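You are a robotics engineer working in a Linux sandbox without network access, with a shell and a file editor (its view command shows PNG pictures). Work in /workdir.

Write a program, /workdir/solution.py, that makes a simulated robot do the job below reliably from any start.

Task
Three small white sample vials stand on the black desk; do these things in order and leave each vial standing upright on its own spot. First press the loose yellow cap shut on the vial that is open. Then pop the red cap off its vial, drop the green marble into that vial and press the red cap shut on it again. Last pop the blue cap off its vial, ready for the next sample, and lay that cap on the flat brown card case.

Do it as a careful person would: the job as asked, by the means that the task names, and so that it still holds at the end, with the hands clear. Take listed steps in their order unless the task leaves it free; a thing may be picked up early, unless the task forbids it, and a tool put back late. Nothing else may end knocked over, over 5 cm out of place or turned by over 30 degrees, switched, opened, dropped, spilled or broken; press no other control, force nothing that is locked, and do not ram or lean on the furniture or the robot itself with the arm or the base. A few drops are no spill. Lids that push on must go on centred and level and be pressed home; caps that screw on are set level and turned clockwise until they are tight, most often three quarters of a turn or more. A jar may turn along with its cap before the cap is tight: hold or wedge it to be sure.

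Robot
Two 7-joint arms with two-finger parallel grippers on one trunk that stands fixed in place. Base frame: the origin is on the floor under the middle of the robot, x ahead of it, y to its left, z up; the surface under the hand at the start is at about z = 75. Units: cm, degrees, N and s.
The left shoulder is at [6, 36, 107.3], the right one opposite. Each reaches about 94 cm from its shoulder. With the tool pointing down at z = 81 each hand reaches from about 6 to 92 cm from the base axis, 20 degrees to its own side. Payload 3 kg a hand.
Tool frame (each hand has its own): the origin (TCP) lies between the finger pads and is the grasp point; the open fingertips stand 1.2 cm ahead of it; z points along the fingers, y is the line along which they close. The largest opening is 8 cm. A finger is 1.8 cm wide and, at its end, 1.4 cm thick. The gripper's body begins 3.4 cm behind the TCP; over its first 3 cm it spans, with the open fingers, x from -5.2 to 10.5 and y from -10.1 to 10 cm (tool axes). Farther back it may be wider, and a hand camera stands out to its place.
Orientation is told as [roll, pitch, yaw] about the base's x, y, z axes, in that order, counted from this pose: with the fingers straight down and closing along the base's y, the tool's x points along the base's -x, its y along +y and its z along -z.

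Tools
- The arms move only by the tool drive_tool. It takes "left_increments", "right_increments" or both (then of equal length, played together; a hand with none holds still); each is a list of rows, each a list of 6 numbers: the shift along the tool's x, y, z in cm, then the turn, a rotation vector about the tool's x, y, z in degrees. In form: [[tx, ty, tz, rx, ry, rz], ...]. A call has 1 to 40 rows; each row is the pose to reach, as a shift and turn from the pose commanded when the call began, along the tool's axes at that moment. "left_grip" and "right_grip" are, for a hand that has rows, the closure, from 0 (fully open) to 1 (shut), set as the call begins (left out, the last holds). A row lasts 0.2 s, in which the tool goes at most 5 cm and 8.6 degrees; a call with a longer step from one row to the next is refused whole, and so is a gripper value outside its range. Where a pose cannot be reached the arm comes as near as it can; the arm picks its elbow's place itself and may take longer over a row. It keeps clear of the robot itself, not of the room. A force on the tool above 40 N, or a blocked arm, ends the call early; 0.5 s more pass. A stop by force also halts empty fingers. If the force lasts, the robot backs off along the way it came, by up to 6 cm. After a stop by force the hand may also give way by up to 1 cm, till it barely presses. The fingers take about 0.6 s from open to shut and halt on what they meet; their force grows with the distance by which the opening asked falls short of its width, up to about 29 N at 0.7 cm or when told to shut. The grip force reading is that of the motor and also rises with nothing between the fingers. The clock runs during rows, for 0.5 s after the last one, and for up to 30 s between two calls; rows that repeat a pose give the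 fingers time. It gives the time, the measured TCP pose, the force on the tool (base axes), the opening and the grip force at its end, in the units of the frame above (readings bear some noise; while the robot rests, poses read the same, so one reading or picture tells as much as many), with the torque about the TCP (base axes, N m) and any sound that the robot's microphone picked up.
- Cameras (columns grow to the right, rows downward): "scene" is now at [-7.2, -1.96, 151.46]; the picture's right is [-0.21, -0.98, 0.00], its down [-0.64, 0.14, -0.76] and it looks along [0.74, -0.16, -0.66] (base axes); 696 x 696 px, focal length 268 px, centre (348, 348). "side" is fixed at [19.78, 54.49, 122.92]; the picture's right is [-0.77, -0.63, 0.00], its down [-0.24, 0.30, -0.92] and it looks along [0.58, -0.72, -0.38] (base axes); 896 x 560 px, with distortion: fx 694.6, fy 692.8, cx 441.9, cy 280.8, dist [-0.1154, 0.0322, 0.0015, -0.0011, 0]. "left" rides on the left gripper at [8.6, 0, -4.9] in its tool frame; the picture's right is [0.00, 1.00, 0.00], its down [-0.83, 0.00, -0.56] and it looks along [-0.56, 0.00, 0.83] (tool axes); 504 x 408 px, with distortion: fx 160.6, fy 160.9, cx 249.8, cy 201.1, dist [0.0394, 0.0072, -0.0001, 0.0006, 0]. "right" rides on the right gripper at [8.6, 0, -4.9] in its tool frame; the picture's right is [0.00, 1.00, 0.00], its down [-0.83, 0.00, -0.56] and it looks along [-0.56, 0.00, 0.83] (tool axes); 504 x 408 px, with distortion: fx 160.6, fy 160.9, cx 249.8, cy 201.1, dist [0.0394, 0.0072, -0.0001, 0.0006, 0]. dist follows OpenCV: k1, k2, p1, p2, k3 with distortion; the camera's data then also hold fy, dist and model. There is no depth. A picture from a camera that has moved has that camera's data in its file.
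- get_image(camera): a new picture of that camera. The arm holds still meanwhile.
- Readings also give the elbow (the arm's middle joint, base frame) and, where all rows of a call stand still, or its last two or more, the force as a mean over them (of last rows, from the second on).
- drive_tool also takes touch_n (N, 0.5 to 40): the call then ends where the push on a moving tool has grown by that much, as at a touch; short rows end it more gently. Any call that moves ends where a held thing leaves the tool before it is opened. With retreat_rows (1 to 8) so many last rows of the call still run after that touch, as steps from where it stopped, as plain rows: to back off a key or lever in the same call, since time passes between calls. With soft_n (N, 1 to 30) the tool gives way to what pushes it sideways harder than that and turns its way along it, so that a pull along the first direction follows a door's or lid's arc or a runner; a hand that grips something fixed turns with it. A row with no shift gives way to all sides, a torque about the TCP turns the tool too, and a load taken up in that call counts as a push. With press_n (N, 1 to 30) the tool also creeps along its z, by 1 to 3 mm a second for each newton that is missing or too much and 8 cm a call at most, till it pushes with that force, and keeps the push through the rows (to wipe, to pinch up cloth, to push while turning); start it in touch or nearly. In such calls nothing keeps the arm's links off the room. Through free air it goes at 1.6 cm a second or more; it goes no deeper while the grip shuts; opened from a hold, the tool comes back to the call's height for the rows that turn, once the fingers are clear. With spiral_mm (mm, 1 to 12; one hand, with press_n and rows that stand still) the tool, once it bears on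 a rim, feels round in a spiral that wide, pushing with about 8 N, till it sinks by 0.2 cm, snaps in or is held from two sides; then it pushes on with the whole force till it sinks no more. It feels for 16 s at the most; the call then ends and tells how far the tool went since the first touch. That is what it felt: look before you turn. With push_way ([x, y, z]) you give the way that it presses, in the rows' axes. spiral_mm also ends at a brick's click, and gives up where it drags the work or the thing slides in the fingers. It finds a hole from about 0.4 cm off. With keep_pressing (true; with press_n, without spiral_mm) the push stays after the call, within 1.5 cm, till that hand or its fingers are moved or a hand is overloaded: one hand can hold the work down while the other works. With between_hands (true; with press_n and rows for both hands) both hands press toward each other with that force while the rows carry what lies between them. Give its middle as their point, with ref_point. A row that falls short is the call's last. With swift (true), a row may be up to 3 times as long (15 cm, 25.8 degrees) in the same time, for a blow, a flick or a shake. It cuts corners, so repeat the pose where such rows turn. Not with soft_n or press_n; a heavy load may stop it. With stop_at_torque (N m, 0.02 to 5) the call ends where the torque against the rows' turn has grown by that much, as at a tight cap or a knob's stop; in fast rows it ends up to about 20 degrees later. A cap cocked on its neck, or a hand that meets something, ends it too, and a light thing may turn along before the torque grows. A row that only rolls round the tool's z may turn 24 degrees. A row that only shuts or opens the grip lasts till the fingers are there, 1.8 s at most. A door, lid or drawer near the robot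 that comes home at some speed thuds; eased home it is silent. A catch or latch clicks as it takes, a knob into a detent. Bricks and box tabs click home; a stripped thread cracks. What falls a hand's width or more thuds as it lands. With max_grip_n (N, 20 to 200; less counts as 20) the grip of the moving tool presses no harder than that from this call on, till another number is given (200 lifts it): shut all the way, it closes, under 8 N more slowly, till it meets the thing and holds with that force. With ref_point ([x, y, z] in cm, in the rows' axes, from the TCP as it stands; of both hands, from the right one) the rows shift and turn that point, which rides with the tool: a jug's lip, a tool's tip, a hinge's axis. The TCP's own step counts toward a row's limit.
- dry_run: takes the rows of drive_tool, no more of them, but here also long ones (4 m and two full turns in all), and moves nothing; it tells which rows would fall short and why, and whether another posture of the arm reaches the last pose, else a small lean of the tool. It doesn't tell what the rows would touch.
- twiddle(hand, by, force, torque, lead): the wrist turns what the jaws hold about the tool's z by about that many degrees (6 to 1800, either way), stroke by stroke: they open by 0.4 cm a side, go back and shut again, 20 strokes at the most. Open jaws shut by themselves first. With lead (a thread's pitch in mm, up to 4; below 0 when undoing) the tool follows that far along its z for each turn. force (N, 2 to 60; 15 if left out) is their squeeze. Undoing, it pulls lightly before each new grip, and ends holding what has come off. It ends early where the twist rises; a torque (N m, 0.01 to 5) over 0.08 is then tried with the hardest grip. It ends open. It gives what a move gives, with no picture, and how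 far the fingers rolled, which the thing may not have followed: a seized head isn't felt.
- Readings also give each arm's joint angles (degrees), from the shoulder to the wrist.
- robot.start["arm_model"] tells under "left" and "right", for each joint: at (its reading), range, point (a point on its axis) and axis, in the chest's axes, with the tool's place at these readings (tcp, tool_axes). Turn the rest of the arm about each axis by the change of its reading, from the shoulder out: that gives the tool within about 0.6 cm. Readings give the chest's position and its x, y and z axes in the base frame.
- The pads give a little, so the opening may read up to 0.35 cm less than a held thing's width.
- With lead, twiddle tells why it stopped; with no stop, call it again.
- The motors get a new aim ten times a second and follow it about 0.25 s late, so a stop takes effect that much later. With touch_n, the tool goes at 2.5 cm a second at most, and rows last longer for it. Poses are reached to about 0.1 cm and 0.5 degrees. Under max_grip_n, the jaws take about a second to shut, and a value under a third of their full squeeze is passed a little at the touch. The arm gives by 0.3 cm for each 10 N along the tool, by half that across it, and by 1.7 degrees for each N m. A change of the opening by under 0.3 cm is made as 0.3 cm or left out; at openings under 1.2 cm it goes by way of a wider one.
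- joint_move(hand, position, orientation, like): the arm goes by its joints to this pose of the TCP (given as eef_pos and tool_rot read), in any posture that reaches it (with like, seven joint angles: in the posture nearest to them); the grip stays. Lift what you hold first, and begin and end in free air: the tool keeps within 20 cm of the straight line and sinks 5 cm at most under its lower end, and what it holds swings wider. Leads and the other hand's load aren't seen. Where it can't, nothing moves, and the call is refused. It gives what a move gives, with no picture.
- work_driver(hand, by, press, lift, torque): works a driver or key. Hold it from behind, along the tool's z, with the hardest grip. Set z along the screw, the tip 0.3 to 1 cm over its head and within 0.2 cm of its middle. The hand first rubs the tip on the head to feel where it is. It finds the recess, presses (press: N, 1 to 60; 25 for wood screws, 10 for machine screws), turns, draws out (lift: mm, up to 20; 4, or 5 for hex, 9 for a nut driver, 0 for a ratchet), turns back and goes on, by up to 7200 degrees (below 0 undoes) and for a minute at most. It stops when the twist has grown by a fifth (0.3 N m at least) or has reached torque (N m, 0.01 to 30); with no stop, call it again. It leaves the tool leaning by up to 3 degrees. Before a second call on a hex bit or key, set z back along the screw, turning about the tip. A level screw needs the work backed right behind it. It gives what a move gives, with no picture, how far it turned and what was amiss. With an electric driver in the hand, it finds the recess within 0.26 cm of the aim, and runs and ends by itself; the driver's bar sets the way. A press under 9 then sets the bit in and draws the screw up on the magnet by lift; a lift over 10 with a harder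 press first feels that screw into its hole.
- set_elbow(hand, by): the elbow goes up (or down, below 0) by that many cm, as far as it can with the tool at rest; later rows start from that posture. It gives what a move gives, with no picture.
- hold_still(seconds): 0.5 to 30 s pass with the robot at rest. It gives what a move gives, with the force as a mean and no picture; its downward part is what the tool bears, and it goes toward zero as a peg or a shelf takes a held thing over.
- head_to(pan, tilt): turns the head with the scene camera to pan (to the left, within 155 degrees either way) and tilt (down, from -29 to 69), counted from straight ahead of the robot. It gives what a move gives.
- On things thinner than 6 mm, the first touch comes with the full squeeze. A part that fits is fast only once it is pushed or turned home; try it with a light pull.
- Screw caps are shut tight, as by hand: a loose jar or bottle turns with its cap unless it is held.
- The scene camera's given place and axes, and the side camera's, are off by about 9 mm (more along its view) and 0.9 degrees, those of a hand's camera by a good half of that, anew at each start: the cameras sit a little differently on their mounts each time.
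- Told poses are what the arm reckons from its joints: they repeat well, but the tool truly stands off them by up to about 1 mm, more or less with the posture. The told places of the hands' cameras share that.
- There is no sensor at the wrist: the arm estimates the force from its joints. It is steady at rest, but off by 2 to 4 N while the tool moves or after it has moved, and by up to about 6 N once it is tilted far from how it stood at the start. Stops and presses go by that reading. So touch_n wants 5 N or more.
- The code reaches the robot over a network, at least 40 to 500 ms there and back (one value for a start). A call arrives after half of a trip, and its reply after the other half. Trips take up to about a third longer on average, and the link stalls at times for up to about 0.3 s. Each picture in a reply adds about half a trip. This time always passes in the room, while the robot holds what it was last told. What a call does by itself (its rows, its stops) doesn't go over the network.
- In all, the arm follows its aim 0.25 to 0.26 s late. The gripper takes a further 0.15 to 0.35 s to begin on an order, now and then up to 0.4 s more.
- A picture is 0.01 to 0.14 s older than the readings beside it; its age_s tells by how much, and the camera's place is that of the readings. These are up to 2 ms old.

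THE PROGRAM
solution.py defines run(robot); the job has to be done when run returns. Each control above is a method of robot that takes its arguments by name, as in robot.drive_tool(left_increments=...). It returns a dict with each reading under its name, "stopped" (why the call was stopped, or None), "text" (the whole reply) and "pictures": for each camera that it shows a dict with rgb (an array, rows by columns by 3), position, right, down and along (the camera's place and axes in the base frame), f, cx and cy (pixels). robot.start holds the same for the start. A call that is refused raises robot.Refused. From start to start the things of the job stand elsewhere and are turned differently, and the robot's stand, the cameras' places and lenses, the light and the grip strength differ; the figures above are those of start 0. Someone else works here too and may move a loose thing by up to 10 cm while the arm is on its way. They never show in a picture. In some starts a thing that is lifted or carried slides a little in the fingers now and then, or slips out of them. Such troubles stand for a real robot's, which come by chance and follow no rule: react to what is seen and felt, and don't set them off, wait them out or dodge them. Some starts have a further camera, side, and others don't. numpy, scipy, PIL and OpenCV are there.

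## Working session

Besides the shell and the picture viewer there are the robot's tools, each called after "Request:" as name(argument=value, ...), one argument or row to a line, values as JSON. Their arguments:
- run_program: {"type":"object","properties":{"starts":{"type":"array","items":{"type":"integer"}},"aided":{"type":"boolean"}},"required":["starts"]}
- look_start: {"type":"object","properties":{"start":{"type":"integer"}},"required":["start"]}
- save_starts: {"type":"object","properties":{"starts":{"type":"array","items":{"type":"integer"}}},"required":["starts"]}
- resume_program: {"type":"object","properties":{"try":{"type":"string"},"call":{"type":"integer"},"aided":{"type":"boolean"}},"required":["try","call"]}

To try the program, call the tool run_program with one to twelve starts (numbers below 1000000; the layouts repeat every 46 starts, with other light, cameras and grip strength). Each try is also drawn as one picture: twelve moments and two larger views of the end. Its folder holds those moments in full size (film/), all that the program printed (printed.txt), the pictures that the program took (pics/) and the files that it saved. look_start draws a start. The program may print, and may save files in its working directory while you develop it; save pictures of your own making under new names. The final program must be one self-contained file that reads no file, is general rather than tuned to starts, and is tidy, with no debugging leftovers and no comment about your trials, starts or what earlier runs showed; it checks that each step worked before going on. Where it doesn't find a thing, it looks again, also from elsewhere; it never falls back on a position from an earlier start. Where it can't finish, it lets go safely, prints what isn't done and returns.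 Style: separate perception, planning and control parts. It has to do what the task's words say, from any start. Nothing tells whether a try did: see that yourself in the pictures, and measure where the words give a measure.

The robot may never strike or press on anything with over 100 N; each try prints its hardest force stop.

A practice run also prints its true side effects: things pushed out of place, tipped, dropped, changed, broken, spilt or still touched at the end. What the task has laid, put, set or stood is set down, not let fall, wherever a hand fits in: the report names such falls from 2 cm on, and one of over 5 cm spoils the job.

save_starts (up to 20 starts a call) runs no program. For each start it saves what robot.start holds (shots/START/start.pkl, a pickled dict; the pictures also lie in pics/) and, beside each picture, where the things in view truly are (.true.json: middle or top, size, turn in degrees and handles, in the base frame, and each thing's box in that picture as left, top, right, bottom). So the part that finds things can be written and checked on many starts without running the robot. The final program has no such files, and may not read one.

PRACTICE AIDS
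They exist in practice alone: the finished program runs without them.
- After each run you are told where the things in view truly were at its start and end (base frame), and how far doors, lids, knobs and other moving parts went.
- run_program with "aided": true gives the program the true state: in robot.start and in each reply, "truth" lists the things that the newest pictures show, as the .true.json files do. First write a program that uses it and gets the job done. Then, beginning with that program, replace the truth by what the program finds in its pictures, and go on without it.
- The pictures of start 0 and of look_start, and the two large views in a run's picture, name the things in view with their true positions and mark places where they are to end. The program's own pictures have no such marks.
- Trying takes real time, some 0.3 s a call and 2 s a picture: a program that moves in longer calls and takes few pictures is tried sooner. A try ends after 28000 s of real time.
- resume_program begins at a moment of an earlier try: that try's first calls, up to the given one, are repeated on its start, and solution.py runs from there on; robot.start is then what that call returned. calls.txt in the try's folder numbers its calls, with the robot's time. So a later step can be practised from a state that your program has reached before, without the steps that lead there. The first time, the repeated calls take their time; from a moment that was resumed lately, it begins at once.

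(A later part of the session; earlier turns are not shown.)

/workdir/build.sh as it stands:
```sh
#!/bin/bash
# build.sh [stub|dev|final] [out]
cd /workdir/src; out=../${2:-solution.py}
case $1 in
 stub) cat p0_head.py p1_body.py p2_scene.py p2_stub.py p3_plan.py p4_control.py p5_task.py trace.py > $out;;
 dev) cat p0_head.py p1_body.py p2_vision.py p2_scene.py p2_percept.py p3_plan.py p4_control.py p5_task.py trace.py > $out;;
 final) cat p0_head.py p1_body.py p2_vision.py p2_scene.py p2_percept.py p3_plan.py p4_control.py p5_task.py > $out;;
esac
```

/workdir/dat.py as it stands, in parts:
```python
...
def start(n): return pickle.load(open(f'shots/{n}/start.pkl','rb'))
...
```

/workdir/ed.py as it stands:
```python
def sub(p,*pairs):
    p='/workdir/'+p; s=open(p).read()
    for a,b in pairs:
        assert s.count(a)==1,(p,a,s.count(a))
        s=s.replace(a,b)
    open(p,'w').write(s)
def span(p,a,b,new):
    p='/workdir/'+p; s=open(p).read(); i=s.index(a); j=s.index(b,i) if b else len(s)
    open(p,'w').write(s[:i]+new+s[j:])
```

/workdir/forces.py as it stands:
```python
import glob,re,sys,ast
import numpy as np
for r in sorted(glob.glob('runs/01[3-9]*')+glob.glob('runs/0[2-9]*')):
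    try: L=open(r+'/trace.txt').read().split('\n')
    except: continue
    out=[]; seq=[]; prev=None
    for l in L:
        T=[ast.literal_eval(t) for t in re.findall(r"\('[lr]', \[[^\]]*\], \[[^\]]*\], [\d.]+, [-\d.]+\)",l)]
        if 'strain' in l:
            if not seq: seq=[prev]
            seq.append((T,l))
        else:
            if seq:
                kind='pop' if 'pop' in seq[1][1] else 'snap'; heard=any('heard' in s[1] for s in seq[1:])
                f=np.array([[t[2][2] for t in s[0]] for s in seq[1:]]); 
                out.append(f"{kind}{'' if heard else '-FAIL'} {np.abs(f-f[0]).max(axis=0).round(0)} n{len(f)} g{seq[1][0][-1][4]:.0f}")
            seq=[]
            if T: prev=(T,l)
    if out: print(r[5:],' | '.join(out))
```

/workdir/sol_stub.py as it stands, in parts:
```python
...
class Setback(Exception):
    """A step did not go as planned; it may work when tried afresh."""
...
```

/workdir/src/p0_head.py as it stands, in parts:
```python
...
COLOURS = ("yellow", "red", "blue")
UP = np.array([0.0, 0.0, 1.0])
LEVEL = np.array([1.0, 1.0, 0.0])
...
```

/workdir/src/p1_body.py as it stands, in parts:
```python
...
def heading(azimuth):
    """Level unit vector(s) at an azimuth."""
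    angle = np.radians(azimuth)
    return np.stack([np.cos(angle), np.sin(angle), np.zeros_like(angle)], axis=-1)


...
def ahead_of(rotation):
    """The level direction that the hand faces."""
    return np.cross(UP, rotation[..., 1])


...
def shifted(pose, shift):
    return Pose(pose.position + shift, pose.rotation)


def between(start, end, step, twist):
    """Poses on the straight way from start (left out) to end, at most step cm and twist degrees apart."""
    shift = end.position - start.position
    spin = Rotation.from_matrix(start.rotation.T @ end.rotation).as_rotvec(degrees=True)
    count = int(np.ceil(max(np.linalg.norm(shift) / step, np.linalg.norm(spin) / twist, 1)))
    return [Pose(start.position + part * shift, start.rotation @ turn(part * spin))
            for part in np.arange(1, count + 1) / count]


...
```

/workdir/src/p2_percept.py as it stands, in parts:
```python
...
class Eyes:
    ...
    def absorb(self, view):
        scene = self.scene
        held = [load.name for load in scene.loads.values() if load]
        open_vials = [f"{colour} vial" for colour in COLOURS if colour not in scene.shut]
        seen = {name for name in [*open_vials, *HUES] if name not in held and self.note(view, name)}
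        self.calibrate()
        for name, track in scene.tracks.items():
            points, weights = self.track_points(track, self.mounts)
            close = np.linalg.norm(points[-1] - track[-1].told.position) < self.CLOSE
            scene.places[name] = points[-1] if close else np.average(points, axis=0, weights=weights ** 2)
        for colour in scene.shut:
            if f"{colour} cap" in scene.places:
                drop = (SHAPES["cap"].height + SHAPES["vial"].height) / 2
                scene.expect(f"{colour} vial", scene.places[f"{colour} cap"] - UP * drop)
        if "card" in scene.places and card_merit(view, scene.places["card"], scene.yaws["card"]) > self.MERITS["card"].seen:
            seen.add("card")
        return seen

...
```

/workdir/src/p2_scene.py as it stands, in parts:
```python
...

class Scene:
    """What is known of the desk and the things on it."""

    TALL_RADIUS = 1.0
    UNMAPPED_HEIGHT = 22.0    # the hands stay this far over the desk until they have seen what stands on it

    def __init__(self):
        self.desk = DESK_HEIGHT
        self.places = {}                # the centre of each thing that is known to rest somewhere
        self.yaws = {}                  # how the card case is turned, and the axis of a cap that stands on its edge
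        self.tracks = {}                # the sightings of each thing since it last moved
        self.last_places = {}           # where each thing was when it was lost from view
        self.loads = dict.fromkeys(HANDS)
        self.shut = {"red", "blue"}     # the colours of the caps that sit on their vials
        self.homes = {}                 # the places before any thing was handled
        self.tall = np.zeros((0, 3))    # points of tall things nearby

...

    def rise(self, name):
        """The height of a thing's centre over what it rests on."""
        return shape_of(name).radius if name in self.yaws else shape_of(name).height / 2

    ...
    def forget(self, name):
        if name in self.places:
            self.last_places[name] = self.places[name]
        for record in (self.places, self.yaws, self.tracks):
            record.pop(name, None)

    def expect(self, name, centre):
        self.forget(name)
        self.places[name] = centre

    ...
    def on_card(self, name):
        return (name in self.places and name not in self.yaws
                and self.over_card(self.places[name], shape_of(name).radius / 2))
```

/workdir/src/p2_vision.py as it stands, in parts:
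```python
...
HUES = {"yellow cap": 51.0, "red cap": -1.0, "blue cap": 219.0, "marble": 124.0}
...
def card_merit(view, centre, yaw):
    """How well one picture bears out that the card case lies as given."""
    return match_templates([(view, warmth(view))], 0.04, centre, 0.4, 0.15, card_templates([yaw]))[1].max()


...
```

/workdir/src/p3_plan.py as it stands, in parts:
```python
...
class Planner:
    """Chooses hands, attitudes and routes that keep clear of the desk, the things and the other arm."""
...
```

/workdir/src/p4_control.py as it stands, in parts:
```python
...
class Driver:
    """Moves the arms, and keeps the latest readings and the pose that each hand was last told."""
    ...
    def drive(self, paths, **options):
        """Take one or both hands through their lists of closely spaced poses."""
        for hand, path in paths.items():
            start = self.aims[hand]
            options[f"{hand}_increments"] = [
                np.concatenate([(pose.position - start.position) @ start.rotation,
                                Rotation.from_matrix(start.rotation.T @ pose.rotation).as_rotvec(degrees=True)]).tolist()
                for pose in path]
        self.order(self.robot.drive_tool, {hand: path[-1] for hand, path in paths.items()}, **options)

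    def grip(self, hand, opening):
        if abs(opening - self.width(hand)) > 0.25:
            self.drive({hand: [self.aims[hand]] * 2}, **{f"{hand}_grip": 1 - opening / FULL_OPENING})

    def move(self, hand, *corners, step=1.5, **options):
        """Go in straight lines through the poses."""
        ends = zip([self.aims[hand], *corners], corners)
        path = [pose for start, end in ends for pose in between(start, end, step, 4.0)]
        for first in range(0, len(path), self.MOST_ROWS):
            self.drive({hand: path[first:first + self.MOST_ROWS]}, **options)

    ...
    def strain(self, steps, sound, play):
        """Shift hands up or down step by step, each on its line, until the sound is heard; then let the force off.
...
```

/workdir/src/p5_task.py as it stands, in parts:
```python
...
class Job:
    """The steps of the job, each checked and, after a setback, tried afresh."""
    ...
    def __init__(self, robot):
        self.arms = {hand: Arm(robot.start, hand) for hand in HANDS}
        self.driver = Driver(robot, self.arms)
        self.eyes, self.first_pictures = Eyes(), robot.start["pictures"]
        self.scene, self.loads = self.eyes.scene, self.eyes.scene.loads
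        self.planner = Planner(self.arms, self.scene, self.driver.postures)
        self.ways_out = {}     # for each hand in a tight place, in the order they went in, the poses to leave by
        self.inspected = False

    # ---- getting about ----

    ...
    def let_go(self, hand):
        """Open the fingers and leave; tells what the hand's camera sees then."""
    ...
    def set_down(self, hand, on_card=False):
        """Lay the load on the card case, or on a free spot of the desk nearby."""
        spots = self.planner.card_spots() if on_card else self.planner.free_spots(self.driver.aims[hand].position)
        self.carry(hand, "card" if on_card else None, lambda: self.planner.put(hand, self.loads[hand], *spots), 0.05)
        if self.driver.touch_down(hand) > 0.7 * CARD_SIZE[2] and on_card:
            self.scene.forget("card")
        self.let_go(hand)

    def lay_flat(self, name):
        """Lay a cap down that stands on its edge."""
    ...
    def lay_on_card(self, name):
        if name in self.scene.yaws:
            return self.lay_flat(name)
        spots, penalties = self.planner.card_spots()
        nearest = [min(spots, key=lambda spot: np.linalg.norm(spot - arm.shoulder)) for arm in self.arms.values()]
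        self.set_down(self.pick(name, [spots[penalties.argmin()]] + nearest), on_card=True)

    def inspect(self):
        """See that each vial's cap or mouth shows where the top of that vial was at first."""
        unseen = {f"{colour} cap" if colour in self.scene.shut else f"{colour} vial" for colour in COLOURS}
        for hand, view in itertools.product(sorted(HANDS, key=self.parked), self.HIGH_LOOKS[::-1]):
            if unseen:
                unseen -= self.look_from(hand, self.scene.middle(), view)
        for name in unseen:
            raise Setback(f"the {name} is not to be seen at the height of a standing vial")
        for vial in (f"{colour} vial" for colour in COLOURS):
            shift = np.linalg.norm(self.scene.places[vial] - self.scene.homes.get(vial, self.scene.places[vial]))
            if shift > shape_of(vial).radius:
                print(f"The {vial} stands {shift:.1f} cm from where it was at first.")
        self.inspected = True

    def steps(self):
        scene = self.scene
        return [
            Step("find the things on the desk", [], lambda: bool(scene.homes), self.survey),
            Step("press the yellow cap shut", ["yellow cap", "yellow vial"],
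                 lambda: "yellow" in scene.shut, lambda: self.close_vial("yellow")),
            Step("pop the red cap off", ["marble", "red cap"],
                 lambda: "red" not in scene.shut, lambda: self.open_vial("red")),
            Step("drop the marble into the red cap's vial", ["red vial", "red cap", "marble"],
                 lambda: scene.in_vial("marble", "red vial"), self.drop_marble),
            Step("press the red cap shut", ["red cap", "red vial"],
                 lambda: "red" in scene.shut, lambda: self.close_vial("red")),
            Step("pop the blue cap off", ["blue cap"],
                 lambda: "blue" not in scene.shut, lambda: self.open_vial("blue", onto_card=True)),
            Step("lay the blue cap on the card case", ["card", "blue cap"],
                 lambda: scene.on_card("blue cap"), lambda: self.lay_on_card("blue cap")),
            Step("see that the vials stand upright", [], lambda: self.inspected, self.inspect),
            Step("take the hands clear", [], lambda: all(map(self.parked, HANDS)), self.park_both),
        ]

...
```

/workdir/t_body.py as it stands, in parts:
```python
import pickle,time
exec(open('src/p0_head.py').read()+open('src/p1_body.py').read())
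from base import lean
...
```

```bash
cd /workdir && python - <<'E'
from ed import *
sub('src/p2_scene.py',
('''class Scene:
''','''class Places(dict):
    """The centre of each thing that is known to rest somewhere."""

    def __missing__(self, name):
        raise Setback(f"the place of the {name} is not known")


class Scene:
'''),
('''        self.places = {}                # the centre of each thing that is known to rest somewhere
''','''        self.places = Places()
'''))
sub('src/p5_task.py',
('''        self.inspected = False

''','''        self.laid = None       # the thing that was last set down on the card case
        self.inspected = False

'''),
('''            self.scene.forget("card")
        self.let_go(hand)
''','''            self.scene.forget("card")
        self.laid = self.loads[hand].name if on_card else None
        self.let_go(hand)
'''),
('''lambda: scene.on_card("blue cap"), lambda: self.lay_on_card("blue cap")),''',
 '''lambda: self.laid == "blue cap" and scene.on_card("blue cap"), lambda: self.lay_on_card("blue cap")),'''),
('''        for name in unseen:
            raise Setback(f"the {name} is not to be seen at the height of a standing vial")
''','''        if unseen:
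            raise Setback(f"not seen at the height of a standing vial: {', '.join(sorted(unseen))}")
'''))
E
./build.sh final /tmp/../workdir/v/final.py 2>/dev/null; ./build.sh final v/final.py; awk 'length>120{print FILENAME":"FNR": "length": "$0}' src/p[0-5]*.py | grep -v stub; python -m pyflakes v/final.py 2>&1 | head; wc v/final.py
python - <<'E'
import pickle
for n in (1,2,4,6,8,9,10,12,14,15,16): print(n,pickle.load(open(f'/workdir/shots/{n}/start.pkl','rb'))['left_eef_pos'])
E
```

```text
src/p2_percept.py:56: 124:         if "card" in scene.places and card_merit(view, scene.places["card"], scene.yaws["card"]) > self.MERITS["card"].seen:
src/p2_percept.py:73: 121:         vials = [f"{colour} vial" for colour in COLOURS if colour not in scene.shut and f"{colour} vial" in scene.places]
src/p3_plan.py:68: 124:         turned, lean = np.interp(part, [0.15, 0.85], [0, 1]), np.interp(part, [0, 0.3, 0.7, 1], np.insert(leans, 1, [0, 0]))
src/p3_plan.py:359: 121:         """Closely spaced stances that carry the load straight to a stance, as low as is safe; None if there are none."""
src/p4_control.py:61: 121:                                 Rotation.from_matrix(start.rotation.T @ pose.rotation).as_rotvec(degrees=True)]).tolist()
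python3.13: No module named pyflakes
 1686  9525 85012 v/final.py
1 [50.49, 20.33, 104.59]
2 [52.1, 27.48, 103.98]
4 [58.81, 17.9, 110.37]
6 [60.77, 29.93, 109.58]
8 [47.04, 24.96, 109.44]
9 [63.73, 28.04, 106.68]
10 [55.21, 30.08, 100.78]
12 [52.9, 19.75, 104.1]
14 [61.01, 15.75, 109.87]
15 [65.15, 22.01, 107.35]
16 [53.17, 27.89, 102.93]
```

```bash
cd /workdir && python - <<'E'
from ed import *
sub('src/p2_percept.py',
('''        if "card" in scene.places and card_merit(view, scene.places["card"], scene.yaws["card"]) > self.MERITS["card"].seen:
            seen.add("card")
        return seen
''','''        return seen | {"card"} if self.shows_card(view) else seen

    def shows_card(self, view):
        places, yaws = self.scene.places, self.scene.yaws
        return "card" in places and card_merit(view, places["card"], yaws["card"]) > self.MERITS["card"].seen
'''),
('''        open_vials = [f"{colour} vial" for colour in COLOURS if colour not in scene.shut]
        seen = {name for name in [*open_vials, *HUES] if''','''        seen = {name for name in [*scene.open_vials(), *HUES] if'''),
('''        vials = [f"{colour} vial" for colour in COLOURS if colour not in scene.shut and f"{colour} vial" in scene.places]
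''','''        vials = scene.open_vials()
'''))
sub('src/p2_scene.py',
('''    def rise(self, name):''','''    def open_vials(self):
        return [f"{colour} vial" for colour in COLOURS if colour not in self.shut]

    def rise(self, name):'''))
sub('src/p3_plan.py',
('''        turned, lean = np.interp(part, [0.15, 0.85], [0, 1]), np.interp(part, [0, 0.3, 0.7, 1], np.insert(leans, 1, [0, 0]))
''','''        turned = np.interp(part, [0.15, 0.85], [0, 1])
        lean = np.interp(part, [0, 0.3, 0.7, 1], [leans[0], 0, 0, leans[1]])
'''),
('''"""Closely spaced stances that carry the load straight to a stance, as low as is safe; None if there are none."""''',
 '''"""Closely spaced stances that carry the load straight to a stance, as low as is safe, or else None."""'''))
sub('src/p4_control.py',
('''            start = self.aims[hand]
            options[f"{hand}_increments"] = [
                np.concatenate([(pose.position - start.position) @ start.rotation,
                                Rotation.from_matrix(start.rotation.T @ pose.rotation).as_rotvec(degrees=True)]).tolist()
                for pose in path]
''','''            start = self.aims[hand]
            options[f"{hand}_increments"] = [
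                np.append((pose.position - start.position) @ start.rotation, spin_between(start, pose)).tolist()
                for pose in path]
'''))
sub('src/p1_body.py',
('''def between(start, end, step, twist):
''','''def spin_between(start, end):
    """The rotation vector, about the first pose's own axes, that turns it like the second."""
    return Rotation.from_matrix(start.rotation.T @ end.rotation).as_rotvec(degrees=True)


def between(start, end, step, twist):
'''),
('''    shift = end.position - start.position
    spin = Rotation.from_matrix(start.rotation.T @ end.rotation).as_rotvec(degrees=True)
''','''    shift, spin = end.position - start.position, spin_between(start, end)
'''))
E
cat > src/faults.py <<'E'


# DEV faults of my own, to exercise the recovery paths
_FAULTS = {50.49: ['press yellow'], 52.1: ['drop marble'], 58.81: ['drop red cap 2', 'belief card'], 60.77: ['belief yellow cap', 'belief marble', 'belief blue cap'],
           47.04: ['belief red vial', 'belief yellow vial'], 63.73: ['drop yellow cap'], 55.21: ['late blue cap', 'press red'], 52.9: ['drop red cap', 'drop marble'],
           61.01: ['late marble'], 65.15: ['late red cap 2'], 53.17: ['weak red']}
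_plain_run = run
def run(robot):
    todo = set(_FAULTS.get(round(robot.start['left_eef_pos'][0], 2), [])); count = {}; print('faults', todo)
    def take(key):
        if key in todo: todo.remove(key); print('FAULT', key); return True
    def lose(job, hand):
        job.driver.grip(hand, 4.4); job.driver.grip(hand, 0.0); raise Setback('lost on purpose')
    glide, carry, approach, pop = Driver.glide, Job.carry, Job.approach, Driver.pull_until_pop
    def move_belief(job, name):
        sc = job.scene
        for d in sorted(heading(np.arange(0, 360, 30.0)) * 6, key=lambda d: -d[0] * .3 + d[1] * .7 + 9 * (name == 'card') * d[0]):
            if all(np.linalg.norm((sc.places[name] + d - p) * LEVEL) > (7 if 'card' in (n, name) else 4) for n, p in sc.places.items() if n != name): break
        yaw = sc.yaws.get(name); sc.expect(name, sc.places[name] + d); print('   believed at', sc.places[name].round(1))
        if yaw is not None: sc.yaws[name] = yaw
        if name.split()[0] in sc.shut: sc.expect(name.split()[0] + ' vial', sc.places[name] - 2.45 * UP)
    def carry2(job, hand, target, plan, gap):
        name = job.loads[hand].name; count[name] = count.get(name, 0) + 1; key = name + (' 2' if count[name] == 2 else '' if count[name] == 1 else ' x')
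        if target and take('belief ' + target): move_belief(job, target)
        if take('drop ' + key):
            def half(drv, stances): Driver.glide = glide; glide(drv, stances[:len(stances) // 2]); lose(job, hand)
            Driver.glide = half
        if take('late ' + key):
            def near(drv, stances): Driver.glide = glide; glide(drv, stances); lose(job, hand)
            Driver.glide = near
        carry(job, hand, target, plan, gap)
        if target and 'cap' in name and 'vial' in target and take('press ' + target.split()[0]):
            job.driver.move(hand, shifted(job.driver.aims[hand], 0.5 * ahead_of(job.driver.aims[hand].rotation)))
    Job.carry = carry2
    pick, popplan = Planner.pick, Planner.pop
    class _J: pass
    def pick2(pl, name, goals, level):
        j = _J(); j.scene = pl.scene
        if take('belief ' + name): move_belief(j, name)
        return pick(pl, name, goals, level)
    def pop2(pl, colour):
        j = _J(); j.scene = pl.scene
        if take(f'belief {colour} cap'): move_belief(j, colour + ' cap')
        return popplan(pl, colour)
    def pull2(drv, holder, puller):
        if take('weak red'): drv.sounds.clear(); return drv.strain({holder: -0.02, puller: 0.005}, 'pop', play=1.0)
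        return pop(drv, holder, puller)
    Planner.pick, Planner.pop, Driver.pull_until_pop = pick2, pop2, pull2
    _plain_run(robot)
E
sed -i 's|^ final)| faults) cat p0_head.py p1_body.py p2_vision.py p2_scene.py p2_percept.py p3_plan.py p4_control.py p5_task.py trace.py faults.py > $out;;\n final)|' build.sh
./mocks.sh 0 5 | tail -8; python replay.py 017_start0 017_start17; ./build.sh faults; python -c "import solution"
```

```text
1 --- 0 marble [89.2 16.4 75.8] card [86.1 -0.8 75.6]
1 pick r(-44,24); put r(-78,24); h7; pop l(-80,58) r(85,64); put r(94,42); h6; pick l(29,48); put l(57,44); h7; pick l(40,24); put l(57,24); h7; pop l(-45,58) r(120,64); put r(42,51); put r(42,51); h10
1 calls 247 robot time 331.2 cpu 33
1     {'tablet': (2.5, 'r', 'open_vial/set_down/go', np.float64(302.3)), 'helmet': (1.8, 'l', 'open_vial', np.float64(150.6)), 'monitor': (2.6, 'r', 'open_vial/set_down/go', np.float64(161.3))} []
1 --- 5 marble [83.4 15.3 75.8] card [ 81.5 -11.   75.6]
1 pick r(-98,33); put r(-119,33); h7; pop l(-85,58) r(85,64); put r(55,44); h6; pick l(39,46); put l(40,46); h7; pick r(67,33); put r(83,33); h7; pop l(-45,58) r(120,64); put r(-36,51); put r(-36,51); h6
1 calls 245 robot time 335.3 cpu 37
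1     {'tablet': (4.3, 'r', 'open_vial', np.float64(268.0)), 'helmet': (1.1, 'l', 'open_vial', np.float64(130.1)), 'monitor': (2.9, 'r', 'open_vial', np.float64(287.6))} []
017_start0 cpu 11 cap 0.10/0.19 vial 0.08/0.13 load 0.09/0.15 marble 0.11/0.12 card 0.11/0.11
017_start17 cpu 11 cap 0.14/0.24 vial 0.13/0.16 load 0.11/0.20 marble 0.07/0.08 card 0.30/0.30
  29r MISSED marble (drop_marble/let_go)
  37r target blue cap err [-0.06  0.22 -0.05]
  38r target blue cap err [-0.03  0.22 -0.05]
  39r target blue cap err [-0.04  0.23 -0.05]
  41l target blue cap err [-0.01  0.21 -0.05]
  42l target blue cap err [-0.03  0.23 -0.05]
```

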